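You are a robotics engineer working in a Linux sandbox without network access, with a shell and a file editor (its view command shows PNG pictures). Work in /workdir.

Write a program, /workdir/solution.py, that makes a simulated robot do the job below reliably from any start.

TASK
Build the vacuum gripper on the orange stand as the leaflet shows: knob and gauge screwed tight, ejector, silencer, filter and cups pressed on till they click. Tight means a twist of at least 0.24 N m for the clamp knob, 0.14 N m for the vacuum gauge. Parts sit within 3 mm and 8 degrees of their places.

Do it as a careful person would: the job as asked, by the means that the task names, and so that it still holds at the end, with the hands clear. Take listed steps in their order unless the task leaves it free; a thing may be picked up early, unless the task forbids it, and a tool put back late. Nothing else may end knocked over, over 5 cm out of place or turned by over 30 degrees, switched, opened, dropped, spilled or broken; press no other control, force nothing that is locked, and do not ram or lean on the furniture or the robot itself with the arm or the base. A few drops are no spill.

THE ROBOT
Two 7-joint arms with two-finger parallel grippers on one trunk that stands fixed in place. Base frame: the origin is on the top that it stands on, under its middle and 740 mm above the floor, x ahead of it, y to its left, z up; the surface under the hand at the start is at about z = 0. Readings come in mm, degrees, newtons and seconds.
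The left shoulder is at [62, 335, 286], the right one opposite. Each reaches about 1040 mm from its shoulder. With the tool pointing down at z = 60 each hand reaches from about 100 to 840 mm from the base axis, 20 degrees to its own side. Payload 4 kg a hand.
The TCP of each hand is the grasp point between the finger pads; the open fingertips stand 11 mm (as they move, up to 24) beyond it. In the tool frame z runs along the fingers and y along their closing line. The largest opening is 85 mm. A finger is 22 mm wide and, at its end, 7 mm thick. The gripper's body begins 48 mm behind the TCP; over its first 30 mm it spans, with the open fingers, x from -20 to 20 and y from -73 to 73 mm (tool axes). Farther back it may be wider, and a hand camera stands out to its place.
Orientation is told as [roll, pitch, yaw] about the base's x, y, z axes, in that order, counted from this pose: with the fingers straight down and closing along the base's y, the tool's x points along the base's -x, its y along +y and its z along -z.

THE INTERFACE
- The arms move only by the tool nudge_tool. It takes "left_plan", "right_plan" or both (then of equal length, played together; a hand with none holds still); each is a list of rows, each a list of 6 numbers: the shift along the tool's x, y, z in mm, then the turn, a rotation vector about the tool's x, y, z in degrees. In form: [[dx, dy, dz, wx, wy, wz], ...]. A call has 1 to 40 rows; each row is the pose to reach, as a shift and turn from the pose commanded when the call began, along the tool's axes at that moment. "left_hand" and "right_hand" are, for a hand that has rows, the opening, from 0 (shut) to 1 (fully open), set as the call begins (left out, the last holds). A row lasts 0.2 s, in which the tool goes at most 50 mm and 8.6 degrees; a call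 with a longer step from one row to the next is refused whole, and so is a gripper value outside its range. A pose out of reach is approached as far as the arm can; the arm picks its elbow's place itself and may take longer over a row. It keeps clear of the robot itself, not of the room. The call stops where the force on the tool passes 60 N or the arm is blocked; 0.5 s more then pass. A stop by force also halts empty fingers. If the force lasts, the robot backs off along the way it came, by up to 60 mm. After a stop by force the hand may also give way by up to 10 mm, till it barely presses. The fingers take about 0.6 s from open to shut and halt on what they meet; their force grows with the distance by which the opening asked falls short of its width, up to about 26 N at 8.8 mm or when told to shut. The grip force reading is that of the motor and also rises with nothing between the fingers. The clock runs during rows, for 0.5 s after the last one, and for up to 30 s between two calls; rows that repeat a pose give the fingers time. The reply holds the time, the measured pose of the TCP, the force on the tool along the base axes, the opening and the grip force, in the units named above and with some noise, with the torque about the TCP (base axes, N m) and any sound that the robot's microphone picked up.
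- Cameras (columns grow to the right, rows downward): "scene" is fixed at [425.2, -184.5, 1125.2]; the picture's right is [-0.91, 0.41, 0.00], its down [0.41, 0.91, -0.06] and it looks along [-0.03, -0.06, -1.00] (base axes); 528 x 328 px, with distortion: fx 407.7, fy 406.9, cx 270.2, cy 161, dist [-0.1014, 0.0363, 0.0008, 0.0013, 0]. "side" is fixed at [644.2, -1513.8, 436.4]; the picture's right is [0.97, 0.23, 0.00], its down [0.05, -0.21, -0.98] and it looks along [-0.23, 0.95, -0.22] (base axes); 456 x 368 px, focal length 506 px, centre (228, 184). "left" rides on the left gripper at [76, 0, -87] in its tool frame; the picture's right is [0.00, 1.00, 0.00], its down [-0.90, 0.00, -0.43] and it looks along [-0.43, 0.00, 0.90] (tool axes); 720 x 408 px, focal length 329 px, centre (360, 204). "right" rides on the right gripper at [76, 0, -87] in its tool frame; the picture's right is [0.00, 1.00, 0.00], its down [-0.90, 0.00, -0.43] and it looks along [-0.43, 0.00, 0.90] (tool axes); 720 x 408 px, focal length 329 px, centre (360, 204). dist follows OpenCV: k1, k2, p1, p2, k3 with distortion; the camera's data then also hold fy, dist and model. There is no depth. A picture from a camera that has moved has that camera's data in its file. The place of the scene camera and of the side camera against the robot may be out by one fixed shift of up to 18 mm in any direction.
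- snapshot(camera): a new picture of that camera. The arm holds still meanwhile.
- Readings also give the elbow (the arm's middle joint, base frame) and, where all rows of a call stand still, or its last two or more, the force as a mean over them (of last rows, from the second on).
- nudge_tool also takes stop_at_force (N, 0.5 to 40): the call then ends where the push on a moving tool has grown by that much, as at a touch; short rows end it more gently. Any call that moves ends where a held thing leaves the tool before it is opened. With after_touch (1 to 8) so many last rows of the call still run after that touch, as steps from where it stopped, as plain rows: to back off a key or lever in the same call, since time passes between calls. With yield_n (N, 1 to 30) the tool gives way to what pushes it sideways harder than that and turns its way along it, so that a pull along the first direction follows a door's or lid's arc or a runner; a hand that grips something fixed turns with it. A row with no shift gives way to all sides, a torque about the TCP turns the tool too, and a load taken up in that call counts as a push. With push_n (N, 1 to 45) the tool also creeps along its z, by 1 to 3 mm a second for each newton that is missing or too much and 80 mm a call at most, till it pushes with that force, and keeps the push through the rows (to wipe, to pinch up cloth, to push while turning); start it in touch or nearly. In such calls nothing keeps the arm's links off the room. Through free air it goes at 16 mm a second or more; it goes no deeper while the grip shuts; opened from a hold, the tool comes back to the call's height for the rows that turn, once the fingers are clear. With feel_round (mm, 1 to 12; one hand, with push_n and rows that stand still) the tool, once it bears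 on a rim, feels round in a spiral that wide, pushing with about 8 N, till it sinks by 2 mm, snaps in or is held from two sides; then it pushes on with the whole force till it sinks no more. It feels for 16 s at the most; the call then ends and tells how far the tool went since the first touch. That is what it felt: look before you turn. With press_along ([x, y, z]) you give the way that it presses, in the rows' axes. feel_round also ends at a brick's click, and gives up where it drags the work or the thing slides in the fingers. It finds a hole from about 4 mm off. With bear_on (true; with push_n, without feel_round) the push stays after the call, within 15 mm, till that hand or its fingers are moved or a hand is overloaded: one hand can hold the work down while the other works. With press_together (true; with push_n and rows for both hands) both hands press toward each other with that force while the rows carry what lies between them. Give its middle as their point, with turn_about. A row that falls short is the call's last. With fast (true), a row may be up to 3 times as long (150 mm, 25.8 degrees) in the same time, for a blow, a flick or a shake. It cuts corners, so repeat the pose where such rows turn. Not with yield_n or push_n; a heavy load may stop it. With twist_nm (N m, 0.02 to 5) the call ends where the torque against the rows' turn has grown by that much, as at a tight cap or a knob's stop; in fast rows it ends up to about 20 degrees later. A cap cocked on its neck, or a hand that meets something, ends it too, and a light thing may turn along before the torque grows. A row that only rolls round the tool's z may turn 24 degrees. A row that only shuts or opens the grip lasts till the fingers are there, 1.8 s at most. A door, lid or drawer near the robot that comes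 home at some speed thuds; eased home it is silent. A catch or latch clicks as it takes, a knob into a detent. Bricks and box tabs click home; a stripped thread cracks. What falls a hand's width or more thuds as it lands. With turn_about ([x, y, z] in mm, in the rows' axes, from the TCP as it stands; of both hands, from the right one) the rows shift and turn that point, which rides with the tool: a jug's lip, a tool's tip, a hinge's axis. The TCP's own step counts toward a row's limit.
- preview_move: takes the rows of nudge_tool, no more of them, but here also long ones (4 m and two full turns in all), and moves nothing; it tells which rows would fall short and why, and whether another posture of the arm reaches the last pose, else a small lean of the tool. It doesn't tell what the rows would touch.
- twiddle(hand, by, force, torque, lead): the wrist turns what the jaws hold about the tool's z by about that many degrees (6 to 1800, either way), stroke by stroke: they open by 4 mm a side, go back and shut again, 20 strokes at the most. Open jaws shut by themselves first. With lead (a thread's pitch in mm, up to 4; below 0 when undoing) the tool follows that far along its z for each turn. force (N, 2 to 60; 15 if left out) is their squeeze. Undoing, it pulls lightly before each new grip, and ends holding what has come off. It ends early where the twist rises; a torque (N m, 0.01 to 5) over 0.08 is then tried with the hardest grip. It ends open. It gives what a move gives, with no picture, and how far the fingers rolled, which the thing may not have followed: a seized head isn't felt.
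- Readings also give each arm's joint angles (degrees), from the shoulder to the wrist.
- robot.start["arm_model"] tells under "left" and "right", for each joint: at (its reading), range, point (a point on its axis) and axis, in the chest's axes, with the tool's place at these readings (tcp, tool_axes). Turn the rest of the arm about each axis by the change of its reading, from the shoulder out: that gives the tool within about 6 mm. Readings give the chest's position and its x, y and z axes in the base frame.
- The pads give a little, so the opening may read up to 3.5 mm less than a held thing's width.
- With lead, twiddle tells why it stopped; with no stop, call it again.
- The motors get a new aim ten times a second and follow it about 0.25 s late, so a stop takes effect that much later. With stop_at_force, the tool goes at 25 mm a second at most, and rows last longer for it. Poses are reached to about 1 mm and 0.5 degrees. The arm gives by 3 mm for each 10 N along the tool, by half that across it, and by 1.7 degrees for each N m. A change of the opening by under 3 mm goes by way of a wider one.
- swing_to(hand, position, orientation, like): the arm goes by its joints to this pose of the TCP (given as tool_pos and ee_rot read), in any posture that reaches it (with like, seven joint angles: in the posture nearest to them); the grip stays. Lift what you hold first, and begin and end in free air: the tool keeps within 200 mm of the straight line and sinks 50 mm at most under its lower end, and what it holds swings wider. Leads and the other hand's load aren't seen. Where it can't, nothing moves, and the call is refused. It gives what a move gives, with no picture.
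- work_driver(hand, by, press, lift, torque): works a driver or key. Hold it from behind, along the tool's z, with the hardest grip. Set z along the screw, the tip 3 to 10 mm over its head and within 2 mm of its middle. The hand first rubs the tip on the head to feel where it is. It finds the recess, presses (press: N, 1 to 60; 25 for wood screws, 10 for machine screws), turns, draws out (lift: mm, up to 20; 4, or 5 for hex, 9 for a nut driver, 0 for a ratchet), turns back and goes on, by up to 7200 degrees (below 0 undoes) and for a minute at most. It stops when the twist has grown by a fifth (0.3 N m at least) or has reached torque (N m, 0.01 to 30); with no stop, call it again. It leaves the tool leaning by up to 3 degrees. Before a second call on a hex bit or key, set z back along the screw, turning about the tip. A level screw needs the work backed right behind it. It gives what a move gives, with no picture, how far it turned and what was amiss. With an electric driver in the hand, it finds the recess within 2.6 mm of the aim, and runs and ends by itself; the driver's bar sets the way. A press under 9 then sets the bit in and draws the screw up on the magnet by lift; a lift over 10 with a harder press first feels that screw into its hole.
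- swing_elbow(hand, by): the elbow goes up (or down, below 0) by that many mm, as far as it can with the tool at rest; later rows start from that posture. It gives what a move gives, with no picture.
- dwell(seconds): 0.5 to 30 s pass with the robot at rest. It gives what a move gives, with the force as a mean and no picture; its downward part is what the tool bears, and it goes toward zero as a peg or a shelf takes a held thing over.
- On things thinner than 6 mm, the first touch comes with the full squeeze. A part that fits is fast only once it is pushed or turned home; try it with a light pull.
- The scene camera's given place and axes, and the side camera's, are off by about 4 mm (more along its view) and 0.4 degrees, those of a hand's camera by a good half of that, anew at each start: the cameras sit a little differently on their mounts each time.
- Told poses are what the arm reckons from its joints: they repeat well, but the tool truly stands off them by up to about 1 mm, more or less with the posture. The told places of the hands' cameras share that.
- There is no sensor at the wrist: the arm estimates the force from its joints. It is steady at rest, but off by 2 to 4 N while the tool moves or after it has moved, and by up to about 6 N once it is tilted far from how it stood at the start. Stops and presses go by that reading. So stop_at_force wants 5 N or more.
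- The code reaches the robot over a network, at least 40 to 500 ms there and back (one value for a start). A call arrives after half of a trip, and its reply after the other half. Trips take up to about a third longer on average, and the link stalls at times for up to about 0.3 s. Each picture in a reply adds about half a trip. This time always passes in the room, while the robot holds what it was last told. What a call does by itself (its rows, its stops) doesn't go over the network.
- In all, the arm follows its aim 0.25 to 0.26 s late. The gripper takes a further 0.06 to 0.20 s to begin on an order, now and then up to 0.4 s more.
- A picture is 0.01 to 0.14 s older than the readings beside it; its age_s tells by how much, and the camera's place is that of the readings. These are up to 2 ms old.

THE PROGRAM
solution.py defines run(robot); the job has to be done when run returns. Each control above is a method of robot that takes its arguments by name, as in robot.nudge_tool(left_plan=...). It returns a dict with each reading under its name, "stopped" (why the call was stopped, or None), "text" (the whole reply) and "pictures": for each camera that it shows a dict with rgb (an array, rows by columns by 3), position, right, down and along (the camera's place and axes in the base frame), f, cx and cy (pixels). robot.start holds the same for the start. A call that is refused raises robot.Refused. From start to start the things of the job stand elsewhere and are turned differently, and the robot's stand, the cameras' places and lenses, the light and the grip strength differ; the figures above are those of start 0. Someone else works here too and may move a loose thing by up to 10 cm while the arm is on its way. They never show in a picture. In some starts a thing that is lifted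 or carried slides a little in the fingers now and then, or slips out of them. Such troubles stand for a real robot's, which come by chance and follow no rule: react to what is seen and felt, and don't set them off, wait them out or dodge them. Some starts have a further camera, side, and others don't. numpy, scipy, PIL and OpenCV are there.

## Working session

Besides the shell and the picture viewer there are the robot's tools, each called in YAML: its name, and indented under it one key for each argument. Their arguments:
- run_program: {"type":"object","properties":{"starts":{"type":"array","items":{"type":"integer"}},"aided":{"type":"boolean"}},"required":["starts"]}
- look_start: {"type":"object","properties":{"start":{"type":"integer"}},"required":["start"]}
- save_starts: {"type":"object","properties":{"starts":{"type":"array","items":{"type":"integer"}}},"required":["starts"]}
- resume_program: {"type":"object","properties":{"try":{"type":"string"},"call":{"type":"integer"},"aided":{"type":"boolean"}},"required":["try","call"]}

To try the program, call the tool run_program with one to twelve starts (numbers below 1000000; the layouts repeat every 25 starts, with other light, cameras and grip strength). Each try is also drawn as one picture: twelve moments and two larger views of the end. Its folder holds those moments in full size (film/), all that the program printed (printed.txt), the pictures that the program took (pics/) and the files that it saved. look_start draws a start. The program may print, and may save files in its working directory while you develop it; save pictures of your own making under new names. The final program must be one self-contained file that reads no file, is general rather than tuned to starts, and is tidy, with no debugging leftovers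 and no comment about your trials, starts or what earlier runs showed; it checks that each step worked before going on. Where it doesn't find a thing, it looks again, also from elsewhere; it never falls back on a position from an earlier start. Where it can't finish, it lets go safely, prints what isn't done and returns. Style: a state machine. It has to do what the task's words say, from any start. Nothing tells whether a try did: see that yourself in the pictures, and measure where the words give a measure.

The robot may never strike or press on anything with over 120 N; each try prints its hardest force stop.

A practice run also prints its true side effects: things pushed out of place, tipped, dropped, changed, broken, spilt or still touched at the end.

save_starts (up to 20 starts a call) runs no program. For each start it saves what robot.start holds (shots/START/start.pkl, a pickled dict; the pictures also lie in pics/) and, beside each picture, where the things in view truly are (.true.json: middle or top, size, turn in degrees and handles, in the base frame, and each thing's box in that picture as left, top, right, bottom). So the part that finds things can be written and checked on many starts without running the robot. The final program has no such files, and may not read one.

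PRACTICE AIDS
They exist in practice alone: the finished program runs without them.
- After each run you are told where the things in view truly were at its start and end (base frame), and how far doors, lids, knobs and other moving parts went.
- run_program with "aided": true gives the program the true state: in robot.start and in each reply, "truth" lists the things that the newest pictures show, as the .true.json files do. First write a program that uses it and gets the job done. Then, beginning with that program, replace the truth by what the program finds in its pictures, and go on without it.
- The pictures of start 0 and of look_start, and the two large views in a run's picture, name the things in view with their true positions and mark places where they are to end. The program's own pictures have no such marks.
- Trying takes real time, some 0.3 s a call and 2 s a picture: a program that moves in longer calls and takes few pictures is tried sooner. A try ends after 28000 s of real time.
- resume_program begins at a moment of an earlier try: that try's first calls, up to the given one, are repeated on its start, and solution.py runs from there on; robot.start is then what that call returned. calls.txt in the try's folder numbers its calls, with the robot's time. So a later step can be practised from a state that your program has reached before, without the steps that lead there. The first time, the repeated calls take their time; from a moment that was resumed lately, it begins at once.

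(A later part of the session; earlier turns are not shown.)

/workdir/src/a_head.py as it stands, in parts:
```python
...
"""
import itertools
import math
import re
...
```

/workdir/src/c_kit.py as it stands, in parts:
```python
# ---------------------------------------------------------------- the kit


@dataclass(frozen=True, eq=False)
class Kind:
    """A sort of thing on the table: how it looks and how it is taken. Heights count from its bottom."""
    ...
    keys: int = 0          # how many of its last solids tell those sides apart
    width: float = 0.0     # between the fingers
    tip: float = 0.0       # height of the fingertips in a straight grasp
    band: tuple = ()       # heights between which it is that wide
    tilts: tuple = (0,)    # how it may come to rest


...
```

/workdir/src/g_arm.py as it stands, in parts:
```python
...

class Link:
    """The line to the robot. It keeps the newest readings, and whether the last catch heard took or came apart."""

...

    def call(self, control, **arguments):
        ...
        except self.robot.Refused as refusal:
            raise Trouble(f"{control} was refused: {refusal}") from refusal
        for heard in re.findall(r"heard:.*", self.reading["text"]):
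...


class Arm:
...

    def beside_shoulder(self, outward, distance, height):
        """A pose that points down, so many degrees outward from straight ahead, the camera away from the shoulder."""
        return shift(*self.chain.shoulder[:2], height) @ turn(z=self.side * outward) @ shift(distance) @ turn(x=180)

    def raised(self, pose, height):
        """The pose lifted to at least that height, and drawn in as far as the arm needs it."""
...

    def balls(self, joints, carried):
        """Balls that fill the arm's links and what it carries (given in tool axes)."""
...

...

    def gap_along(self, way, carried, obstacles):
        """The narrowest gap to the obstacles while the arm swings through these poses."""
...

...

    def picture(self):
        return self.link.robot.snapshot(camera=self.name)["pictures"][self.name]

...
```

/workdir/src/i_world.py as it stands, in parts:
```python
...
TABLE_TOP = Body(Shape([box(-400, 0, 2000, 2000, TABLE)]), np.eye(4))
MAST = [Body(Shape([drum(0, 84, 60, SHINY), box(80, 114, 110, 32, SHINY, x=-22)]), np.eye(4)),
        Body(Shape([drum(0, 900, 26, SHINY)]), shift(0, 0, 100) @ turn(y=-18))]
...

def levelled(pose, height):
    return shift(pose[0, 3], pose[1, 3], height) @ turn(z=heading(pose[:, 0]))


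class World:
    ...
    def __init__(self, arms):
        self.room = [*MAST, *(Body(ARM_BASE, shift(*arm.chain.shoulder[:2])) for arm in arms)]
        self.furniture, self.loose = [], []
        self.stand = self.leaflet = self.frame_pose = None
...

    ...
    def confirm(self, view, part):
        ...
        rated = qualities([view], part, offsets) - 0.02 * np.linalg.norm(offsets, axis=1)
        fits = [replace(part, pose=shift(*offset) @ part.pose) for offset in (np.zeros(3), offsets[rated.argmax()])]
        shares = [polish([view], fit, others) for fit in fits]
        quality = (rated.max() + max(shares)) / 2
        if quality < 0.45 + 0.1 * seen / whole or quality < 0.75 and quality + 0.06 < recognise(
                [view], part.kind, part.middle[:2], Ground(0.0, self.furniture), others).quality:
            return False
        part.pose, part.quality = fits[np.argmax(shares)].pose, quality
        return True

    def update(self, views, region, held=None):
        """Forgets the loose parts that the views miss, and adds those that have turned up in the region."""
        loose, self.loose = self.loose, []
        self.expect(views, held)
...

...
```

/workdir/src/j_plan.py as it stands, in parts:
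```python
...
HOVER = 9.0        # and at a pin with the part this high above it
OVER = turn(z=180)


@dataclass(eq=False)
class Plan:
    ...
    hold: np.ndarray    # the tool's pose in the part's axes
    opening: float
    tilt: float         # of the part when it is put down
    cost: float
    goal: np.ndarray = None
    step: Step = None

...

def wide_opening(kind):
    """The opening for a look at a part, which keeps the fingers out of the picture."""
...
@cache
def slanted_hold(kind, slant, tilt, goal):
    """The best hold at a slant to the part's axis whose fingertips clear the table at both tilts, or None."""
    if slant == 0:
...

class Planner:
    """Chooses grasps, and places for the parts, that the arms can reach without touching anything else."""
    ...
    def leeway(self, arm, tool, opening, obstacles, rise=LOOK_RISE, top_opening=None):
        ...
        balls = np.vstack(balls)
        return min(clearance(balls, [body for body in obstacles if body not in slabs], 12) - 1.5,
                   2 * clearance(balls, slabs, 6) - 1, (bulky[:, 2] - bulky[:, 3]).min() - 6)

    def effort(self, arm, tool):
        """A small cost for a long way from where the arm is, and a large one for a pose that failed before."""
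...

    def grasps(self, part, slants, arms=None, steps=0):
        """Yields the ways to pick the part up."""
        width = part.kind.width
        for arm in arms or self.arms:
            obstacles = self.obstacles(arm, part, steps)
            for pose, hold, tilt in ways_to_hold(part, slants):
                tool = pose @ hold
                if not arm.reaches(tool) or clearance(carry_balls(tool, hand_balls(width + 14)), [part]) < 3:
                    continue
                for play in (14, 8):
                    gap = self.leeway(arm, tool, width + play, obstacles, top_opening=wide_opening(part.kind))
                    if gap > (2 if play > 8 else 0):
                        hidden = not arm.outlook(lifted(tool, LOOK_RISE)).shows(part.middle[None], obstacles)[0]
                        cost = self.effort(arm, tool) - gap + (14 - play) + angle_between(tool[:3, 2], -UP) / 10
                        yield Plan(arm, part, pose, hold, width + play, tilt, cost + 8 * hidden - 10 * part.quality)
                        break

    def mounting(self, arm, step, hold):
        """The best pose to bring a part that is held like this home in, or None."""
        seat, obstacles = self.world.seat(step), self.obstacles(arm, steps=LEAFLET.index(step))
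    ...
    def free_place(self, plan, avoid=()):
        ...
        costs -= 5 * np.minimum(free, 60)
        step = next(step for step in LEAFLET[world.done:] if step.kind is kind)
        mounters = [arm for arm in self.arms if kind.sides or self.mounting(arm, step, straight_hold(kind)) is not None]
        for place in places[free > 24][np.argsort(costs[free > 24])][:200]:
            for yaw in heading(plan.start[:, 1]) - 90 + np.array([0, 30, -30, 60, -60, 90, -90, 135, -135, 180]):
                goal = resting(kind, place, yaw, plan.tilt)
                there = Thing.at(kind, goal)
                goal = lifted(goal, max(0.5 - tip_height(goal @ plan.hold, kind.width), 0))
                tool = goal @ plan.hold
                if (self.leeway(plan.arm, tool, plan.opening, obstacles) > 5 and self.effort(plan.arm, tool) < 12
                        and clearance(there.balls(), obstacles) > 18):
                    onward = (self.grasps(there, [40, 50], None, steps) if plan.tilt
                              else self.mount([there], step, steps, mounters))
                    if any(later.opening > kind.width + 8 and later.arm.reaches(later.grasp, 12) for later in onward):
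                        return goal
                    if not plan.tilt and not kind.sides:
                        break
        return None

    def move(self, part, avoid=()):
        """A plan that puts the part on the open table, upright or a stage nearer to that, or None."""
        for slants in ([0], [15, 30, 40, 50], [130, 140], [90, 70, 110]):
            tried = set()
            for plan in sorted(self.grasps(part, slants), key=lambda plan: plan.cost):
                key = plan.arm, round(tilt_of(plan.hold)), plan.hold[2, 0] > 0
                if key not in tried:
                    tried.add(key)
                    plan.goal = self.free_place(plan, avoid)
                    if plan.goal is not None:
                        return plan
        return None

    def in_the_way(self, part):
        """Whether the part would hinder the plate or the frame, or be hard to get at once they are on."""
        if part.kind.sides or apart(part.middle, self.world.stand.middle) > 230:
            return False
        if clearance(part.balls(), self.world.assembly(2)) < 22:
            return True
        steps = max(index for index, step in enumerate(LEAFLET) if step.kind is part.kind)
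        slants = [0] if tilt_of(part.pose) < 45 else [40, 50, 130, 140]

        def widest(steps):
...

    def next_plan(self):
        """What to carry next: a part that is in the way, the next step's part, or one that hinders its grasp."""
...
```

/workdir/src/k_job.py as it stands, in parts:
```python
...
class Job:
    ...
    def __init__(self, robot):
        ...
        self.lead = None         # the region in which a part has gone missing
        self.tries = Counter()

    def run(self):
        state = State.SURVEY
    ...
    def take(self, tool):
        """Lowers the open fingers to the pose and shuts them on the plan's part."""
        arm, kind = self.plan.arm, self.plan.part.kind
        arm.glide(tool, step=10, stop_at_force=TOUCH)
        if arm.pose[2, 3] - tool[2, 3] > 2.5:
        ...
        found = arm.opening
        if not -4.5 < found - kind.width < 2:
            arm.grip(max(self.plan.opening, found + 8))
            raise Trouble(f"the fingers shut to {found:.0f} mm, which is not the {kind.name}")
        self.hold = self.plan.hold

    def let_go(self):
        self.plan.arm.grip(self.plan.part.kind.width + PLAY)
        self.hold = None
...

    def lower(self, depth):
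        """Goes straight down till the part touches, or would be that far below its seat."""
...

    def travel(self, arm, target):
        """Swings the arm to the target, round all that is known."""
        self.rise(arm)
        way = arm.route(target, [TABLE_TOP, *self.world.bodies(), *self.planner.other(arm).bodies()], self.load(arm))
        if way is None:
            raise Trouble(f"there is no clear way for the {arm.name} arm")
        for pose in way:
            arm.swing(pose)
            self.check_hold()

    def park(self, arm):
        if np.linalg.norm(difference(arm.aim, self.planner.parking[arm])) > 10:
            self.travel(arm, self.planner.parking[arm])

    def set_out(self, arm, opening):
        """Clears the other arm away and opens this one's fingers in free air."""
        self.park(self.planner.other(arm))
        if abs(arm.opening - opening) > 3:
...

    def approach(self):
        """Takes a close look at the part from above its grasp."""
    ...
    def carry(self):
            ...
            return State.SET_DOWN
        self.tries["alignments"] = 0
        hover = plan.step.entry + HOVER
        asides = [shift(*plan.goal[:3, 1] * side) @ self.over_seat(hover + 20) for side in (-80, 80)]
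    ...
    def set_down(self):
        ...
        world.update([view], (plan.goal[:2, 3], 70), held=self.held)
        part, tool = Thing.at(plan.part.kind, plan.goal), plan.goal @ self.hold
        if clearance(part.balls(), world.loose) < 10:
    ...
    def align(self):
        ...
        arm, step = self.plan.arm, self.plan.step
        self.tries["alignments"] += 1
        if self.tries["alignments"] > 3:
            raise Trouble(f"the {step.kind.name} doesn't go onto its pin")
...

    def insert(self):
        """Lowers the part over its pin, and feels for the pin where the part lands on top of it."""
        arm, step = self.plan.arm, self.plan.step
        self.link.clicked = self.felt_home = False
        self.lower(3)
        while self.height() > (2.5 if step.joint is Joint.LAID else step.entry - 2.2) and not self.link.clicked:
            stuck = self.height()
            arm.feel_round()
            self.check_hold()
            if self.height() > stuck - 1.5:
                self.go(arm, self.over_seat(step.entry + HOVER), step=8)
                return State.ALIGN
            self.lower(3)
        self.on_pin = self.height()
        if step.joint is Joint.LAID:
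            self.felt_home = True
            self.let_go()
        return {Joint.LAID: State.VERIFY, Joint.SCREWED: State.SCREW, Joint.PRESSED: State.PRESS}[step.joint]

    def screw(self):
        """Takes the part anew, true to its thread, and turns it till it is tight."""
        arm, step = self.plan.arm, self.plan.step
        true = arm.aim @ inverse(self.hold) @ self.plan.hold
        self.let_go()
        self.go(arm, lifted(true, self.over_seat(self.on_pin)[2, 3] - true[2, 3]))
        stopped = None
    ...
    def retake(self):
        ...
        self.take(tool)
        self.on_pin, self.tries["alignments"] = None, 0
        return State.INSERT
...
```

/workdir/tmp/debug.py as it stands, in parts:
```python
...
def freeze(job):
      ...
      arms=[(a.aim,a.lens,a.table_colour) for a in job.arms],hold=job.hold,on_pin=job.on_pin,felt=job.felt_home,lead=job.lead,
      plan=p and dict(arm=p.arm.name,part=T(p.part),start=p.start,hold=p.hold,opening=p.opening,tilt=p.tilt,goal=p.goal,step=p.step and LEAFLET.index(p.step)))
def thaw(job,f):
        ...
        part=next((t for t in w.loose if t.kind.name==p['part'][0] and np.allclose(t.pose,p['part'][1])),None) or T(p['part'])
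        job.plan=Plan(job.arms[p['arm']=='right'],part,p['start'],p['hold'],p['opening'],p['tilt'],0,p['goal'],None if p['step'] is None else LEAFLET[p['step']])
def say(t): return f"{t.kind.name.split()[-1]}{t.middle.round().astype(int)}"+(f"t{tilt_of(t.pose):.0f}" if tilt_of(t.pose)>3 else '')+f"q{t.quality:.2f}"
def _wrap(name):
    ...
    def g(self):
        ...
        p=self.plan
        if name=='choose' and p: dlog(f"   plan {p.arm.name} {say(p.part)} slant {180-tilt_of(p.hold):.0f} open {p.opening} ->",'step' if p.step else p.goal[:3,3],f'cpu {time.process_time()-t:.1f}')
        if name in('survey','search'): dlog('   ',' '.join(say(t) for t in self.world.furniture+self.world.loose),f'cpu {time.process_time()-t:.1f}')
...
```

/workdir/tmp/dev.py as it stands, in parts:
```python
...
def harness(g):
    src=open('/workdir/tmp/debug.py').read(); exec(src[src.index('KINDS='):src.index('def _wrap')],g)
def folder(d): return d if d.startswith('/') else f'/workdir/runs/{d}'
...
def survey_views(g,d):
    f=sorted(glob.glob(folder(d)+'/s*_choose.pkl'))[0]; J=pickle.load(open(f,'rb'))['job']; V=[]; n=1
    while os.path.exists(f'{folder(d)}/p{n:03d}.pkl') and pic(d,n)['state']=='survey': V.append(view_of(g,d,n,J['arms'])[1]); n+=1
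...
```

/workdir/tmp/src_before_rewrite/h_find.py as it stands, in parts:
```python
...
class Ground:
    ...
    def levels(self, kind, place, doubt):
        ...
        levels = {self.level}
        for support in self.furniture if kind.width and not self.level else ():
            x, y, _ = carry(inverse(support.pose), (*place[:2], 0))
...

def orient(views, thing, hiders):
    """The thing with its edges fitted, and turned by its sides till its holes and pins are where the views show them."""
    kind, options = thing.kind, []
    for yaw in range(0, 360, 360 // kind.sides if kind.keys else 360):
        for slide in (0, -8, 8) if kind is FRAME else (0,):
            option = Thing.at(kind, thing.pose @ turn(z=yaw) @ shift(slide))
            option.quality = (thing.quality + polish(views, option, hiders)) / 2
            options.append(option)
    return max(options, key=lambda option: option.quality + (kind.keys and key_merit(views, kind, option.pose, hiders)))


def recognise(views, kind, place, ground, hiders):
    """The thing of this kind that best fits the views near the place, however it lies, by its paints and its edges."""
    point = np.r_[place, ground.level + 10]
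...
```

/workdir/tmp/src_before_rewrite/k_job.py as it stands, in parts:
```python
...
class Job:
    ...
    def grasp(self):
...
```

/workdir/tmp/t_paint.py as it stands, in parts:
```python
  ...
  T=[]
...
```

resume_program:
  try: "016_start324"
  call: 136
  aided: true

```text
start 324: the program ran to its end; ended at 388 s after 2 calls; force stops 0; side effects: vg adapter is still touched; picture: runs/018_start324/film.png
truly, at the start (base frame, mm): adapter plate middle [347.0, -155.0, 6.0], turned 118.0 degrees; gripper frame middle [109.0, 145.0, 29.0], turned -164.0 degrees; washer middle [156.0, -247.0, 15.0], turned -105.0 degrees; stem sleeve middle [196.0, 0.0, 18.0], turned -12.0 degrees; stem sleeve middle [153.0, 314.0, 18.0], turned 166.0 degrees; stem sleeve middle [267.0, 275.0, 8.0], turned -162.0 degrees; stem sleeve middle [84.0, -15.0, 18.0], turned -176.0 degrees; clamp knob middle [93.0, -410.0, 8.0], turned 59.0 degrees; vacuum gauge middle [218.0, -214.0, 14.0], turned -91.0 degrees; ejector middle [135.0, -123.0, 17.0], turned 13.0 degrees; silencer middle [345.0, -309.0, 8.0], turned -86.0 degrees; air filter middle [67.0, -128.0, 16.0], turned 147.0 degrees; suction cup middle [141.0, -71.0, 14.0], turned 70.0 degrees; suction cup middle [212.0, -149.0, 22.0], turned 161.0 degrees; suction cup middle [273.0, -535.0, 14.0], turned 126.0 degrees; suction cup middle [371.0, -358.0, 14.0], turned -97.0 degrees
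truly, at the end (base frame, mm): adapter plate middle [252.0, -100.0, 46.0], turned -90.0 degrees; gripper frame middle [109.0, 145.0, 29.0], turned -164.0 degrees; washer middle [156.0, -247.0, 15.0], turned -105.0 degrees; stem sleeve middle [211.0, 60.0, 18.0], turned -42.0 degrees; stem sleeve middle [153.0, 314.0, 18.0], turned 166.0 degrees; stem sleeve middle [267.0, 275.0, 8.0], turned -162.0 degrees; stem sleeve middle [84.0, -15.0, 18.0], turned -176.0 degrees; clamp knob middle [93.0, -410.0, 8.0], turned 59.0 degrees; vacuum gauge middle [110.0, -180.0, 14.0], turned -91.0 degrees; ejector middle [135.0, -123.0, 17.0], turned 13.0 degrees; silencer middle [345.0, -309.0, 8.0], turned -86.0 degrees; air filter middle [67.0, -128.0, 16.0], turned 147.0 degrees; suction cup middle [141.0, -71.0, 14.0], turned 70.0 degrees; suction cup middle [150.0, 61.0, 14.0], turned 149.0 degrees; suction cup middle [273.0, -535.0, 14.0], turned 126.0 degrees; suction cup middle [371.0, -358.0, 14.0], turned -97.0 degrees
[('adapter plate', [252.0, -100.0, 46.0], 0, None), ('suction cup', [141.0, -71.0, 14.0], 0, None), ('suction cup', [150.0, 61.0, 14.0], 0, None), ('suction cup', [273.0, -535.0, 14.0], 0, None), ('suction cup', [371.0, -358.0, 14.0], 0, None)]
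taken
```

```bash
cd /workdir; cp -r src tmp/src_before_fix2; python3 - <<'E'
import re
def sub(path, old, new, count=1):
    s=open(path).read()
    assert s.count(old)>=1, (path, old)
    assert count!=1 or s.count(old)==1, (path, old, s.count(old))
    open(path,'w').write(s.replace(old,new))
def between(path, a, b, new):
    s=open(path).read(); i=s.index(a); j=s.index(b,i) if b else len(s)
    open(path,'w').write(s[:i]+new+s[j:])

sub('src/a_head.py','import itertools\n','import heapq\nimport itertools\n')

# kit: grips
sub('src/c_kit.py','''# ---------------------------------------------------------------- the kit

''','''# ---------------------------------------------------------------- the kit

Grip = namedtuple("Grip", "width low high")   # a stretch of a part that the fingers can shut on

''')
sub('src/c_kit.py','''    width: float = 0.0     # between the fingers
    tip: float = 0.0       # height of the fingertips in a straight grasp
    band: tuple = ()       # heights between which it is that wide
    tilts: tuple = (0,)    # how it may come to rest
''','''    grips: tuple = ()      # the widest first; furniture has none
    tip: float = 0.0       # height of the fingertips in a straight grasp
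    tilts: tuple = (0,)    # how it may come to rest

    @property
    def width(self):
        return self.grips[0].width
''')
s=open('src/c_kit.py').read()
s=re.sub(r'width=(\d+), tip=([\d.]+), band=\(([\d., ]+)\)',r'grips=(Grip(\1, \3),), tip=\2',s)
s=s.replace('grips=(Grip(32, 22, 27),)','grips=(Grip(32, 22, 27), Grip(18, 0, 11))')
open('src/c_kit.py','w').write(s)
sub('src/h_find.py','if kind.width and not self.level','if kind.grips and not self.level')

# arm: router
sub('src/g_arm.py','''class Link:''','''class Refusal(Trouble):
    """The robot wouldn't make a move."""


class Link:''')
sub('src/g_arm.py','raise Trouble(f"{control} was refused','raise Refusal(f"{control} was refused')
between('src/g_arm.py','    def beside_shoulder','    def balls','''    def beside_shoulder(self, outward, distance, height):
        """A pose that points down, so many degrees outward from straight ahead, the camera away from the shoulder."""
        return shift(*self.chain.shoulder[:2], height) @ turn(z=self.side * outward) @ shift(distance) @ turn(x=180)

''')
between('src/g_arm.py','    def gap_along','    def picture','''    def waypoints(self, target):
        """Poses along the direct way to the target, but at other heights, drawn in or swung towards straight ahead."""
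        shoulder = shift(*self.chain.shoulder[:2])
        for joints in np.linspace(self.read("joint angles"), self.chain.solve(target), 4):
            tool = inverse(shoulder) @ self.chain.forward(joints)[2]
            for height, inward, ahead in grid((130, 170, 220, 280, 360, 440), (0, 90, 180), (0, 25)):
                pose = shift(*-inward * unit(tool[:2, 3]), height - tool[2, 3]) @ tool
                pose = shoulder @ turn(z=-math.copysign(ahead, tool[1, 3])) @ pose
                if self.reaches(pose):
                    yield pose

    def sweep(self, start, end, carried):
        """Balls that fill the room which a swing takes, or None if it would stray too far from the straight line."""
        postures = np.linspace(start, end, 1 + math.ceil(np.abs(end - start).max() / 3))
        path = np.array([self.chain.forward(joints)[2][:3, 3] for joints in postures])
        chord = np.linspace(path[0], path[-1], 20)
        if np.linalg.norm(path[:, None] - chord, axis=2).min(1).max() > 170 or path[:, 2].min() < chord[:, 2].min() - 40:
            return None
        return np.vstack([self.balls(joints, carried) for joints in postures])

    def route(self, target, obstacles, load, barred):
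        """The poses to swing through on a short, low way to the target that keeps well clear, or None.

        Barred are swings, by the joints at their two ends, that the robot has refused.
        """
        carried = np.r_[hand_balls(self.opening), load]
        poses = [self.aim, target, *self.waypoints(target)]
        stops = [self.read("joint angles"), *map(self.chain.solve, poses[1:])]
        ends = np.vstack([self.balls(joints, carried) for joints in stops[:2]])
        gaps = {body: clearance(ends, [body], 22.0) - 2 for body in obstacles}

        @cache
        def passable(first, second):
            if any(np.abs(np.r_[stops[first], stops[second]] - swing).max() < 10 for swing in barred):
                return False
            balls = self.sweep(stops[first], stops[second], carried)
            return balls is not None and all(clearance(balls, [body], gap) >= gap for body, gap in gaps.items())

        def cost(first, second):
            return 1 + np.abs(stops[first] - stops[second]).max() / 90 + poses[second][2, 3] / 150

        queue, waiting = [(0.0, 0.0, [0, 0])], set(range(len(poses)))
        while queue:
            _, spent, way = heapq.heappop(queue)
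            before, last = way[-2:]
            if last in waiting and (last == 0 or passable(last, last) and passable(before, last)):
                if last == 1:
                    return [poses[index] for index in way[2:]]
                waiting.remove(last)
                for index in waiting:
                    total = spent + cost(last, index)
                    heapq.heappush(queue, (total + (index != 1) * cost(index, 1), total, [*way, index]))
        return None

''')

# world
between('src/i_world.py','MAST = [','\n\ndef levelled','''PLINTH = Body(Shape([drum(0, 84, 60, SHINY), box(80, 114, 110, 32, SHINY, x=-22)]), np.eye(4))
MAST = Body(Shape([drum(0, 900, 60, SHINY)]), shift(0, 0, 100) @ turn(y=-18))   # with the berth that the robot gives it
ARM_BASE = Shape([drum(0, 160, 50, SHINY), drum(160, 340, 56, SHINY)])
''')
sub('src/i_world.py','''        self.room = [*MAST, *(Body(ARM_BASE, shift(*arm.chain.shoulder[:2])) for arm in arms)]
''','''        self.trunk = [PLINTH, MAST, *(Body(ARM_BASE, shift(*arm.chain.shoulder[:2])) for arm in arms)]
        self.room = list(self.trunk)
''')
between('src/i_world.py','        fits = [replace(part, pose=shift','    def update','''        fits = [replace(part, pose=shift(*offset) @ part.pose) for offset in (np.zeros(3), offsets[rated.argmax()])]
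        share, fit = max(((polish([view], fit, others), fit) for fit in fits), key=lambda pair: pair[0])
        fit.quality = max((rated.max() + share) / 2, share - 0.1)
        if fit.quality < 0.75:
            rival = recognise([view], part.kind, part.middle[:2], Ground(0.0, self.furniture), others)
            fit = rival if rival.quality > fit.quality + 0.06 else fit
        if fit.quality < 0.45 + 0.1 * seen / whole or abs(tilt_of(fit.pose) - tilt_of(part.pose)) > 10:
            return False
        part.pose, part.quality = (orient([view], fit, others) if part.kind.keys else fit).pose, fit.quality
        return True

''')
between('src/h_find.py','def orient','def recognise','''def orient(views, thing, hiders):
    """The thing with its edges fitted, and turned by its sides till its holes and pins are where the views show them."""
    kind, options = thing.kind, []
    for yaw in range(0, 360, 360 // kind.sides if kind.keys else 360):
        for slide in (0, -8, 8) if kind is FRAME else (0,):
            option = Thing.at(kind, thing.pose @ turn(z=yaw) @ shift(slide))
            option.quality = (thing.quality + polish(views, option, hiders)) / 2
            key = kind.keys and key_merit(views, kind, option.pose, hiders)
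            options.append((option.quality + key + 0.02 * (not options), option))
    return max(options, key=lambda pair: pair[0])[1]


''')

# planner
sub('src/j_plan.py','''    opening: float
    tilt: float         # of the part when it is put down
    cost: float
''','''    width: float        # of the part between the fingers
    opening: float
    tilt: float         # of the part when it is put down
    gap: float          # round the hand at the grasp
    cost: float
''')
between('src/j_plan.py','@cache\ndef slanted_hold','class Planner','''@cache
def slanted_hold(kind, grip, slant, tilts):
    """The best hold on this grip, at a slant to the part's axis, whose tips clear the table at these tilts, or None."""
    if slant == 0:
        return straight_hold(kind)
    tips = grid(np.arange(-12.0, 13), [0.0], np.arange(-4, kind.shape.height + 5))
    across, _, upward = turn(y=slant)[:3, :3].T
    pad = carry(turn(y=slant), grid(np.arange(-11, 12, 2), [grip.width / 2], np.arange(-1, 30, 2)))
    clear = kind.shape.distance((tips[:, None] + pad).reshape(-1, 3)).reshape(len(tips), -1).min(1) > -0.6
    for tilt in tilts:
        up = turn(y=tilt)[:3, 2]
        clear &= tips @ up - 11 * abs(across @ up) > (-3 if kind is WASHER else 1.6) - kind.shape.depth_along(-up)
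    band = grid([0.0], [0.0], np.linspace(grip.low, grip.high, 12)) - tips[:, None]
    depth = np.minimum(band @ upward, 11 - np.abs(band @ across))
    contact = clear * (np.clip(depth / 3, 0, 1) + np.clip(depth / 100, 0, 1)).mean(1)
    if contact.max() * (grip.high - grip.low) < 2.5:
        return None
    return shift(*tips[contact.argmax()]) @ turn(y=slant) @ DOWNWARD @ shift(z=-tip_length(grip.width))


def ways_to_hold(part, slants):
    """Yields the part's pose, rolled or turned end for end where that looks the same, a hold, its width and next tilt."""
    kind, tilt = part.kind, tilt_of(part.pose)
    lying = 45 < tilt < 135
    rolls = [0] if lying else np.arange(0, 360, 360 / (kind.sides or 24))
    poses = [part.pose]
    if kind is SLEEVE and lying:
        poses.append(part.pose @ shift(z=kind.shape.height) @ turn(x=180))
    for slant in (slant for slant in slants if abs(slant - tilt) < 53):
        goal = 0 if slant <= 50 else LYING if slant <= 140 else INVERTED
        holds = ((slanted_hold(kind, grip, slant, (round(tilt) * (tilt > 45), goal)), grip.width) for grip in kind.grips)
        for hold, width in [pair for pair in holds if pair[0] is not None][:1]:
            for pose, roll, side in itertools.product(poses, rolls, (hold, hold @ OVER) if slant % 180 else (hold,)):
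                yield (pose, turn(z=roll) @ side, width, goal) if kind.sides else (pose @ turn(z=roll), side, width, goal)


''')
sub('src/j_plan.py','''        return min(clearance(balls, [body for body in obstacles if body not in slabs], 12) - 1.5,
                   2 * clearance(balls, slabs, 6) - 1, (bulky[:, 2] - bulky[:, 3]).min() - 6)
''','''        return min(clearance(balls, [body for body in obstacles if body not in slabs], 12) - 1.5,
                   2 * clearance(balls, slabs, 6) - 1, (clearance(balls, self.world.trunk, 40) - 8) / 3,
                   (bulky[:, 2] - bulky[:, 3]).min() - 6)
''')
between('src/j_plan.py','    def grasps','    def mounting','''    def grasps(self, part, slants, arms=None, steps=0):
        """Yields the ways to pick the part up."""
        for arm in arms or self.arms:
            obstacles = self.obstacles(arm, part, steps)
            for pose, hold, width, tilt in ways_to_hold(part, slants):
                tool = pose @ hold
                if not arm.reaches(tool) or clearance(carry_balls(tool, hand_balls(width + 14)), [part]) < 3:
                    continue
                for play in (14, 8):
                    gap = self.leeway(arm, tool, width + play, obstacles, top_opening=wide_opening(part.kind))
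                    if gap > (2 if play > 8 else 0):
                        gap = gap if play > 8 else min(gap, 2)
                        hidden = not arm.outlook(lifted(tool, LOOK_RISE)).shows(part.middle[None], obstacles)[0]
                        cost = self.effort(arm, tool) - gap + (14 - play) / 2 + angle_between(tool[:3, 2], -UP) / 10
                        cost += 8 * hidden - 10 * part.quality
                        yield Plan(arm, part, pose, hold, width, width + play, tilt, gap, cost)
                        break

''')
between('src/j_plan.py','        step = next(step for step in LEAFLET[world.done:]','    def next_plan','''        step = next(step for step in LEAFLET[world.done:] if step.kind is kind)
        mounters = [arm for arm in self.arms if kind.sides or self.mounting(arm, step, straight_hold(kind)) is not None]
        best, easiest = None, 0.0
        for place in places[free > 24][np.argsort(costs[free > 24])][:200]:
            for yaw in heading(plan.start[:, 1]) - 90 + np.array([0, 30, -30, 60, -60, 90, -90, 135, -135, 180]):
                goal = resting(kind, place, yaw, plan.tilt)
                there = settled(kind, goal)
                goal = lifted(goal, max(0.5 - tip_height(goal @ plan.hold, plan.width), 0))
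                tool = goal @ plan.hold
                if (self.leeway(plan.arm, tool, plan.opening, obstacles) > 5 and self.effort(plan.arm, tool) < 12
                        and clearance(there.balls(), obstacles) > 18):
                    for later in (self.grasps(there, RIGHTING[plan.tilt], None, steps) if plan.tilt
                                  else self.mount([there], step, steps, mounters)):
                        ease = min(later.gap / 8, later.arm.chain.slack(later.arm.chain.solve(later.grasp)) / 20)
                        if ease >= 1:
                            return goal
                        if ease > easiest:
                            best, easiest = goal, ease
                    if not plan.tilt and not kind.sides:
                        break
        return best

    def move(self, part, avoid=()):
        """A plan that puts the part on the open table: upright, a stage nearer to that or, at the least, as it is."""
        for slants in ([0], [15, 30, 40, 50], [130, 140], [90, 70, 110], [180, 165, 150]):
            tried = set()
            for plan in sorted(self.grasps(part, slants), key=lambda plan: plan.cost):
                key = plan.arm, round(tilt_of(plan.hold)), plan.hold[2, 0] > 0
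                if key not in tried:
                    tried.add(key)
                    plan.goal = self.free_place(plan, avoid)
                    if plan.goal is not None:
                        return plan
        return None

    def in_the_way(self, part):
        """Whether the part would hinder the plate or the frame, or be hard to get at once they are on."""
        if part.kind.sides or apart(part.middle, self.world.stand.middle) > 230:
            return False
        if clearance(part.balls(), self.world.assembly(2)) < 22:
            return True
        steps = max(index for index, step in enumerate(LEAFLET) if step.kind is part.kind)
        slants = RIGHTING[LYING * round(tilt_of(part.pose) / LYING)]
        now, later = (max((plan.gap for plan in self.grasps(part, slants, steps=n)), default=-1) for n in (0, steps))
        return later < 6 and (later < 0 or later < now - 0.5)

''')
sub('src/j_plan.py','''OVER = turn(z=180)
''','''OVER = turn(z=180)
RIGHTING = {0: [0], LYING: [40, 50], INVERTED: [130, 140]}   # the slants of the holds that go on from each tilt
''')
sub('src/j_plan.py','''def wide_opening(kind):''','''def settled(kind, pose):
    """The thing as it will come to rest when it is let go at this pose, just over the table."""
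    tilt = min(kind.tilts, key=lambda tilt: abs(tilt - tilt_of(pose)))
    return Thing.at(kind, resting(kind, carry(pose, kind.shape.middle), heading(pose[:, 1]) - 90, tilt))


def wide_opening(kind):''')

# job
K='src/k_job.py'
sub(K,'''        self.tries = Counter()

    def run''','''        self.tries, self.alignments = Counter(), 0

    def run''')
sub(K,'''        arm, kind = self.plan.arm, self.plan.part.kind
        arm.glide(tool, step=10''','''        plan, arm, kind = self.plan, self.plan.arm, self.plan.part.kind
        arm.glide(tool, step=10''')
sub(K,'''        if not -4.5 < found - kind.width < 2:
            arm.grip(max(self.plan.opening, found + 8))''','''        if not -4.5 < found - plan.width < 2:
            arm.grip(max(plan.opening, found + 8))''')
sub(K,'''        self.hold = self.plan.hold

    def let_go(self):
        self.plan.arm.grip(self.plan.part.kind.width + PLAY)''','''        self.hold = plan.hold

    def let_go(self):
        self.plan.arm.grip(self.plan.width + PLAY)''')
between(K,'    def travel','    def park','''    def travel(self, arm, target):
        """Swings the arm to the target, round all that is known, and by another way if the robot refuses one."""
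        self.rise(arm)
        obstacles, barred = [TABLE_TOP, *self.world.bodies(), *self.planner.other(arm).bodies()], []
        while len(barred) < 6 and (way := arm.route(target, obstacles, self.load(arm), barred)):
            for pose in way:
                try:
                    arm.swing(pose)
                except Refusal:
                    barred.append(np.r_[arm.read("joint angles"), arm.chain.solve(pose)])
                    break
                self.check_hold()
            else:
                return
        raise Trouble(f"there is no clear way for the {arm.name} arm")

''')
sub(K,'''        self.tries["alignments"] = 0
        hover''','''        self.alignments = 0
        hover''')
sub(K,'''        self.tries["alignments"] += 1
        if self.tries["alignments"] > 3:''','''        self.alignments += 1
        if self.alignments > 3:''')
sub(K,'''self.on_pin, self.tries["alignments"] = None, 0''','''self.on_pin, self.alignments = None, 0''')
sub(K,'part, tool = Thing.at(plan.part.kind, plan.goal), plan.goal @ self.hold','part, tool = settled(plan.part.kind, plan.goal), plan.goal @ self.hold')
between(K,'    def insert','    def screw','''    def insert(self):
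        """Lowers the part over its pin, and feels for the pin where the part lands on top of it."""
        arm, step = self.plan.arm, self.plan.step
        self.link.clicked = self.felt_home = False
        self.lower(3)
        if self.height() > 2.5 if step.joint is Joint.LAID else self.atop():
            self.measure_hold(self.look(arm))
        if self.atop():
            arm.feel_round()
            self.check_hold()
            if self.atop():
                self.go(arm, self.over_seat(step.entry + HOVER), step=8)
                return State.ALIGN
            self.lower(3)
        self.on_pin = self.height()
        if step.joint is not Joint.LAID:
            return State.SCREW if step.joint is Joint.SCREWED else State.PRESS
        self.felt_home = self.on_pin < 2.5
        if not self.felt_home and self.tries["verifications"] % 3 == 2:
            self.tries["verifications"] += 1
            raise Trouble(f"the {step.kind.name} jams on its pin")
        self.let_go()
        return State.VERIFY

''')
sub(K,'''    def lower(self, depth):''','''    def atop(self):
        """Whether the part has come no further than the top of its pin."""
        return self.height() > self.plan.step.entry - 2.2 and not self.link.clicked

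    def lower(self, depth):''')

D='tmp/debug.py'
sub(D,"hold=p.hold,opening=p.opening","hold=p.hold,width=p.width,opening=p.opening")
sub(D,"p['hold'],p['opening'],p['tilt'],0,","p['hold'],p.get('width',part.kind.width),p['opening'],p['tilt'],9,0,")
E
grep -n "grips=" src/c_kit.py; tmp/mk.sh
cat > tmp/t_holds.py <<'E'
from dev import *
exec(load('k')); g=globals(); harness(g); np.set_printoptions(suppress=True,precision=0)
for k in KINDS.values():
    if not k.grips: continue
    for t in k.tilts:
        p=Thing.at(k,resting(k,(300,0),0,t)); S={}
        for pose,hold,w,goal in ways_to_hold(p,[0,15,30,40,50,70,90,110,130,140,150,165,180]):
            S.setdefault(round(180-tilt_of(hold)),f"w{w}{carry(hold,(0,0,tip_length(w)))[[0,2]]}")
        print(k.name,t,' '.join(f'{a}:{b}' for a,b in S.items()).replace('.',''))
E
OMP_NUM_THREADS=1 python3 tmp/t_holds.py
```

```text
43:    ((BLUE, 12, 27),), sides=4, keys=1, grips=(Grip(54, 0, 12),), tip=2)
49:    ((WHITE, 12, 30),), sides=2, keys=7, grips=(Grip(52, 0, 12),), tip=1.5)
52:    ((WHITE, 17, 12), (WHITE, 4, 12)), grips=(Grip(24, 0, 4),), tip=0.6)
55:    ((BLACK, 12, 16),), grips=(Grip(32, 5, 16),), tip=5, tilts=(0, LYING, INVERTED))
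59:    ((WHITE, 27, 15), (BRASS, 22, 9)), grips=(Grip(33, 11, 25.5),), tip=11, tilts=(0, 58, LYING, INVERTED))
62:    ((BRASS, 18, 12),), grips=(Grip(22, 0, 25),), tip=6, tilts=(0, LEANING, LYING))
65:    ((WHITE, 21, 8),), grips=(Grip(16, 0, 22),), tip=5, tilts=(0, LYING, INVERTED))
69:    ((GREEN, 20, 11),), grips=(Grip(21, 0, 28.5),), tip=10, tilts=(0, LEANING, LYING, INVERTED))
72:    ((BLACK, 18, 11),), grips=(Grip(18, 0, 36),), tip=16, tilts=(0, LEANING, LYING))
76:    ((RED, 22, 15),), grips=(Grip(32, 22, 27), Grip(18, 0, 11)), tip=8, tilts=(0, LEANING, 75, INVERTED))
built
adapter plate 0 0:w54[0 2] 15:w54[-8  5] 30:w54[-9  8] 40:w54[-8  9] 50:w54[-7 11]
gripper frame 0 0:w52[0 2] 15:w52[-8  5] 30:w52[-9  8] 40:w52[-8  9] 50:w52[-7 11]
washer 0 0:w24[0 1] 15:w24[-8  0] 30:w24[-8  3] 40:w24[-8  5] 50:w24[-7  6]
clamp knob 0 0:w32[0 5] 15:w32[-8  5] 30:w32[-8  8] 40:w32[-8  9] 50:w32[-8 10]
clamp knob 90 40:w32[-5  9] 50:w32[-7 10] 70:w32[-10   7] 90:w32[-12  10] 110:w32[-10  14] 130:w32[-7 17] 140:w32[-5 19]
clamp knob 180 130:w32[-7  6] 140:w32[-5  7] 150:w32[-9  8] 165:w32[-9 11] 180:w32[-2 14]
vacuum gauge 0 0:w33[ 0 11] 15:w33[-4  5] 30:w33[-7  8] 40:w33[-8  9] 50:w33[-9 11]
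vacuum gauge 58 15:w33[-3  7] 30:w33[-6  8] 40:w33[-8  9] 50:w33[-9 11] 70:w33[-11  14] 90:w33[-12  18] 110:w33[-11  22]
vacuum gauge 90 40:w33[-6  9] 50:w33[-7 12] 70:w33[-11  14] 90:w33[-12  18] 110:w33[-11  22] 130:w33[-7 25] 140:w33[-6 27]
vacuum gauge 180 130:w33[-7 16] 140:w33[-6 18] 150:w33[-9 19] 165:w33[-8 22] 180:w33[ 0 25]
ejector 0 0:w22[0 6] 15:w22[-8  5] 30:w22[-8  8] 40:w22[-8  9] 50:w22[-7 10]
ejector 20 0:w22[0 6] 15:w22[-8  5] 30:w22[-8  8] 40:w22[-8  9] 50:w22[-7 10] 70:w22[-5 13]
ejector 90 40:w22[ 0 10] 50:w22[-2 10] 70:w22[-5  8] 90:w22[-9 15] 110:w22[-5 17] 130:w22[-2 19] 140:w22[ 0 22]
silencer 0 0:w16[0 5] 15:w16[-8  5] 30:w16[-9  8] 40:w16[-8  9] 50:w16[-7 10]
silencer 90 40:w16[3 9] 50:w16[ 1 10] 70:w16[-2  5] 90:w16[-6 12] 110:w16[-2 11] 130:w16[ 1 24] 140:w16[ 3 13]
silencer 180 130:w16[ 1 12] 140:w16[ 3 13] 150:w16[-9 16] 165:w16[-8 19] 180:w16[ 0 22]
air filter 0 0:w21[ 0 10] 15:w21[-8  5] 30:w21[-9  8] 40:w21[-8  9] 50:w21[-8 11]
air filter 20 0:w21[ 0 10] 15:w21[-8  5] 30:w21[-9  8] 40:w21[-8  9] 50:w21[-8 11] 70:w21[-5 13]
air filter 90 40:w21[0 9] 50:w21[-1 12] 70:w21[-5 13] 90:w21[-8 18] 110:w21[-5 18] 130:w21[-1 19] 140:w21[ 0 22]
air filter 180 130:w21[-1 19] 140:w21[ 0 22] 150:w21[-9 24] 165:w21[-8 27] 180:w21[ 0 30]
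stem sleeve 0 0:w18[ 0 16] 15:w18[-8  5] 30:w18[-9  8] 40:w18[-9  9] 50:w18[-9 12]
stem sleeve 20 0:w18[ 0 16] 15:w18[-8  5] 30:w18[-9  8] 40:w18[-9  9] 50:w18[-9 12] 70:w18[-3 16]
stem sleeve 90 40:w18[ 2 13] 50:w18[ 0 19] 70:w18[-3  6] 90:w18[-7  8] 110:w18[-3 30] 130:w18[ 0 17] 140:w18[ 2 33]
suction cup 0 0:w32[0 8] 15:w32[-5  6] 30:w32[-9  9] 40:w32[-9 14] 50:w32[-10  16]
suction cup 20 0:w32[0 8] 15:w32[-5  6] 30:w32[-9  9] 40:w32[-9 14] 50:w32[-10  16] 70:w32[-10  21]
suction cup 75 30:w32[-4 16] 40:w32[-6 17] 50:w32[-8 18] 70:w32[-10  21] 90:w32[-11  24] 110:w32[-9 29]
suction cup 180 130:w18[-7  2] 140:w18[-5  4] 150:w18[-9  5] 165:w18[ 3 11] 180:w18[-1 10]
```

```bash
cd /workdir; cat > tmp/t_route.py <<'E'
from dev import *
import re
exec(load('k')); g=globals(); harness(g); np.set_printoptions(suppress=True,precision=0,linewidth=200)
def state(d,name):
    s=pickle.load(open(f'{folder(d)}/{name}.pkl','rb')); job=job_of(g,d,s['job']); job.link.reading=r=dict(job.link.reading)
    for a in job.arms: r[a.name+'_joint angles']=a.chain.solve(a.aim); r[a.name+'_width']=56
    return job
if __name__=='__main__':
  for d in sorted(glob.glob(f'/workdir/runs/{sys.argv[1]}*')):
    L=open(d+'/log.txt').read().split('\n'); seen=set()
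    for i,l in enumerate(L):
        if 'TROUBLE there is no clear' in l or 'TROUBLE swing_to was ref' in l:
            h=next(x for x in L[i::-1] if x.startswith('==')); st=h.split()[1]; n=int(re.search(r'call (\d+)',h).group(1))
            if n in seen or st not in('approach','carry') or len(seen)>4: continue
            seen.add(n); job=state(d,f's{n:04d}_{st}'); p=job.plan; a=p.arm; o=job.planner.other(a); job.link.reading[o.name+'_joint angles']=o.chain.solve(job.planner.parking[o])
            T=lifted(p.grasp,LOOK_RISE) if st=='approach' else lifted(p.goal@job.hold,45)
            if a.reaches(lifted(T,30)): T=lifted(T,30)
            obs=[TABLE_TOP,*job.world.bodies(),*o.bodies()]; t=time.process_time()
            way=a.route(T,obs,job.load(a),[])
            print(d[-3:],n,st,l[11:25],a.name,a.aim[:3,3],'->',T[:3,3],'mast',round(clearance(a.balls(a.chain.solve(T),hand_balls(56)),[MAST],99)),way and [q[:3,3] for q in way[:-1]].__repr__().replace('array',''),f'cpu {time.process_time()-t:.1f}')
E
OMP_NUM_THREADS=1 python3 tmp/t_route.py 016 2>&1 | tail -30
```

```text
301 169 carry swing_to was r left [ 159. -298.   62.] -> [ 169. -216.  102.] mast 89 [([ 131., -120.,  130.])] cpu 0.3
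301 172 carry swing_to was r left [ 159. -298.  130.] -> [ 167. -217.  102.] mast 56 [([ 140., -149.,  130.])] cpu 0.4
301 175 carry there is no cl left [ 159. -297.  330.] -> [ 166. -219.  102.] mast 46 [([131., -82., 130.])] cpu 0.4
301 234 approach there is no cl left [149. 574. 480.] -> [ 190. -380.   90.] mast 83 [([450., 108., 440.])] cpu 1.1
301 236 approach there is no cl left [149. 574. 480.] -> [ 190. -380.   90.] mast 83 None cpu 1.9
302 323 approach there is no cl left [148. 574. 480.] -> [ 214. -528.  117.] mast 99 [([383., 256., 170.]), ([ 198., -439.,  130.])] cpu 1.0
302 340 approach there is no cl left [149. 574. 480.] -> [ 212. -527.  117.] mast 99 [([384., 252., 170.]), ([ 196., -439.,  130.])] cpu 1.0
302 374 approach there is no cl left [149. 574. 480.] -> [ 207. -468.  117.] mast 99 [([388., 232., 130.]), ([ 426., -184.,  220.])] cpu 1.4
302 375 approach there is no cl right [ 149. -574.  480.] -> [ 211. -484.  119.] mast 99 [] cpu 0.0
302 413 approach there is no cl left [ 164. -254.   90.] -> [ 171. -261.  126.] mast 99 [([ 457., -108.,  220.])] cpu 0.5
313 214 approach there is no cl left [149. 574. 480.] -> [  96. -237.  120.] mast 51 [([478., 344., 130.]), ([289., -89., 130.])] cpu 1.6
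313 217 approach there is no cl right [ 227. -131.  480.] -> [  99. -234.  119.] mast 90 [] cpu 0.0
313 291 approach swing_to was r right [ 227. -131.  480.] -> [118. 181. 120.] mast -11 [([281.,  32., 170.])] cpu 0.1
313 302 carry there is no cl right [118. 182.  53.] -> [147. 177. 102.] mast 99 [([ 90., -80., 220.])] cpu 0.4
313 303 carry there is no cl right [119. 182.  63.] -> [167. 203. 102.] mast 76 [([ 91., 199., 170.])] cpu 0.2
```

```bash
cd /workdir; timeout 560 env OMP_NUM_THREADS=1 python3 tmp/t_plan.py 013 014 015_start207 016 2>&1 | tail -20 | cut -c1-330
```

```text
201 cpu 20/4 (Lknob15) (Lslee0) (Lcup0) (Lwash30) (Rcup0) (Rplat0) Lplat Lfram Rwash Lknob Rgaug Rejec Rsile Rfilt Rslee Lslee Lslee Lslee Rcup Lcup Rcup Rcup
202 cpu 16/2 (Lwash15) (Lcup0) (Lcup0) (Rgaug140) Lplat (Lfram15) Rfram Lwash Rknob (Rgaug50) Rgaug Rejec Rsile Rfilt Rslee Lslee Lslee Lslee Rcup Lcup Rcup STUCK at suction cup 
205 cpu 11/4 (Rsile0) (Rslee0) (Rknob30) Lplat Rfram Lwash Lknob STUCK at vacuum gauge gauge[324 -36  15]t90q0.61
209 cpu 14/2 (Lsile0) (Lcup0) (Lslee0) (Lejec130) Lplat Rfram Lwash Lknob (Rgaug15) Lgaug (Rejec50) Rejec Rsile (Rfilt50) Rfilt Rslee Rslee Lslee Lslee Lcup Rcup Lcup Rcup
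207 cpu 20/6 (Rsile0) (Rcup0) (Rslee0) (Rslee0) Lplat Rfram Lwash Rknob Rgaug Lejec Lsile Rfilt Rslee Rslee Lslee (Lslee40) Lslee Rcup Rcup Rcup Rcup
301 cpu 23/7 (Lknob15) (Lwash30) (Lslee0) (Lcup0) (Lcup0) (Rplat0) Lplat Lfram Lwash Lknob Rgaug Rejec Rsile Rfilt Rslee Lslee Lslee Lslee Rcup Lcup Rcup Rcup
302 cpu 20/3 (Lwash15) (Lcup0) (Lcup0) (Rgaug140) Lplat (Lfram15) Lfram Lwash Rknob (Rgaug50) Rgaug Rejec Rsile Rfilt Rslee Lslee Lslee Lslee Rcup Lcup Lcup (Rcup40) Lcup
313 cpu 19/6 (Rsile0) (Rslee0) Rplat Lfram Rwash (Rknob15) Rknob Rgaug (Lejec30) Rejec Lsile STUCK at air filter filter[  31 -125   10]t90q0.89
324 cpu 21/4 (Lsile90) (Lgaug0) (Lcup0) (Lslee0) Rplat Rfram Lwash (Rknob40) Rknob Lgaug Lejec (Rsile50) Rsile Lfilt Rslee (Rslee30) Lslee (Rslee40) Rslee STUCK at stem sleeve sleeve[ 84 -15  18]q0.81
```

```bash
cd /workdir; cat > tmp/t_why.py <<'E'
from dev import *
exec(load('k')); g=globals(); harness(g); np.set_printoptions(suppress=True,precision=0,linewidth=200)
d=sys.argv[1]; xy=(float(sys.argv[2]),float(sys.argv[3])); done=int(sys.argv[4]) if len(sys.argv)>4 else 0
f=sys.argv[5] if len(sys.argv)>5 else sorted(glob.glob(folder(d)+'/s*_choose.pkl'))[0]; job=job_of(g,d,pickle.load(open(f,'rb'))['job']); w=job.world; P=job.planner
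part=min(w.loose,key=lambda t:apart(t.middle,xy)); print(say(part),'axis',heading(part.pose[:,2]),'stand',w.stand.middle,'near',[say(t) for t in w.loose+w.furniture if t is not part and clearance(part.balls(),[t],70)<70])
def nm(b):
    return say(b) if isinstance(b,Thing) else ['plinth','mast','baseL','baseR','board','lfoot','wall'][w.room.index(b)] if b in w.room else 'other arm'
for a in job.arms:
    obs=P.obstacles(a,part,done); R={}
    for pose,hold,width,goal in ways_to_hold(part,[0,15,30,40,50,70,90,110,130,140,150,165,180]):
        tool=pose@hold; s=round(180-tilt_of(hold)); sl=min(a.chain.slack(a.chain.solve(lifted(tool,h))) for h in (0,LOOK_RISE))
        if sl<5: R.setdefault(s,[]).append((-99,f'slack{sl:.0f}')); continue
        J=[a.chain.solve(lifted(tool,h)) for h in (0,LOOK_RISE)]; hand=hand_balls(width+8)
        B=np.vstack([a.balls(J[0],hand),a.balls(J[1],hand_balls(wide_opening(part.kind))),*(carry_balls(lifted(tool,h),hand) for h in np.arange(8,LOOK_RISE,14))])
        c=sorted((round(clearance(B,[b],40)),nm(b)) for b in obs)[:2]
        R.setdefault(s,[]).append((round(P.leeway(a,tool,width+8,obs,top_opening=wide_opening(part.kind)),1),str(c)))
    for s,v in R.items(): print(a.name,s,max(v))
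E
export OMP_NUM_THREADS=1; python3 tmp/t_why.py 016_start324 84 -15; python3 tmp/t_why.py 016_start313 31 -125; python3 tmp/t_why.py 014_start205 324 -36 4
```

```text
sleeve[ 84 -15  18]q0.81 axis -49.6772283405462 stand [252. -99.  40.] near ['cup[141 -70  13]q0.81']
left 0 (-26.9, "[(-25, 'plinth'), (-21, 'mast')]")
left 15 (-15.0, "[(-13, 'plinth'), (-11, 'mast')]")
left 30 (-8.1, "[(-7, 'plinth'), (20, 'stand[252 -99  40]q0.78')]")
left 40 (-7.4, "[(-6, 'plinth'), (19, 'mast')]")
left 50 (-5.7, "[(-4, 'plinth'), (12, 'stand[252 -99  40]q0.78')]")
right 0 (-26.8, "[(-25, 'plinth'), (-21, 'mast')]")
right 15 (-15.0, "[(-13, 'plinth'), (-11, 'mast')]")
right 30 (-8.1, "[(-7, 'plinth'), (20, 'stand[252 -99  40]q0.78')]")
right 40 (-7.3, "[(-6, 'plinth'), (7, 'stand[252 -99  40]q0.78')]")
right 50 (-11.9, "[(-10, 'plinth'), (-6, 'sleeve[197   0  18]q0.68')]")
filter[  31 -125   10]t90q0.89 axis -158.24564202688654 stand [320. 105.  41.] near ['tray[136 -72   8]q0.81']
left 40 (-90.5, "[(-89, 'mast'), (8, 'tray[136 -72   8]q0.81')]")
left 50 (-68.7, "[(-67, 'mast'), (8, 'tray[136 -72   8]q0.81')]")
left 70 (-21.9, "[(-20, 'mast'), (4, 'tray[136 -72   8]q0.81')]")
left 90 (-1.5, "[(3, 'mast'), (7, 'tray[136 -72   8]q0.81')]")
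left 110 (-1.5, "[(3, 'other arm'), (4, 'mast')]")
left 130 (-0.6, "[(4, 'tray[136 -72   8]q0.81'), (6, 'plinth')]")
left 140 (-1.8, "[(2, 'plinth'), (5, 'tray[136 -72   8]q0.81')]")
right 40 (np.float64(-5.7), "[(9, 'tray[136 -72   8]q0.81'), (22, 'mast')]")
right 50 (-99, 'slack3')
right 70 (-99, 'slack-6')
right 90 (-99, 'slack-6')
right 110 (-99, 'slack3')
right 130 (-0.7, "[(4, 'tray[136 -72   8]q0.81'), (6, 'plinth')]")
right 140 (-25.0, "[(-12, 'tray[136 -72   8]q0.81'), (2, 'plinth')]")
gauge[324 -36  15]t90q0.61 axis 123.18025412389177 stand [ 351. -100.   41.] near ['sleeve[251 -77  19]q0.81', 'sleeve[ 313 -120   26]q0.61', 'stand[ 351 -100   41]q0.84']
left 40 (-99, 'slack-8')
left 50 (-99, 'slack-5')
left 70 (-15.8, "[(-14, 'frame[ 351 -100   81]q1.00'), (-1, 'stand[ 351 -100   41]q0.84')]")
left 90 (-17.7, "[(-16, 'frame[ 351 -100   81]q1.00'), (-4, 'stand[ 351 -100   41]q0.84')]")
left 110 (-18.3, "[(-17, 'frame[ 351 -100   81]q1.00'), (-3, 'stand[ 351 -100   41]q0.84')]")
left 130 (-22.7, "[(-17, 'frame[ 351 -100   81]q1.00'), (-17, 'knob[ 351 -100   76]q1.00')]")
left 140 (-99, 'slack-3')
right 40 (-13.4, "[(-12, 'frame[ 351 -100   81]q1.00'), (0, 'stand[ 351 -100   41]q0.84')]")
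right 50 (-13.6, "[(-12, 'frame[ 351 -100   81]q1.00'), (0, 'stand[ 351 -100   41]q0.84')]")
right 70 (-15.8, "[(-14, 'frame[ 351 -100   81]q1.00'), (-2, 'stand[ 351 -100   41]q0.84')]")
right 90 (-17.7, "[(-16, 'frame[ 351 -100   81]q1.00'), (-4, 'stand[ 351 -100   41]q0.84')]")
right 110 (-18.3, "[(-17, 'frame[ 351 -100   81]q1.00'), (-3, 'stand[ 351 -100   41]q0.84')]")
right 130 (-22.9, "[(-17, 'frame[ 351 -100   81]q1.00'), (-17, 'knob[ 351 -100   76]q1.00')]")
right 140 (-39.9, "[(-29, 'knob[ 351 -100   76]q1.00'), (-21, 'washer[ 351 -100   66]q1.00')]")
```

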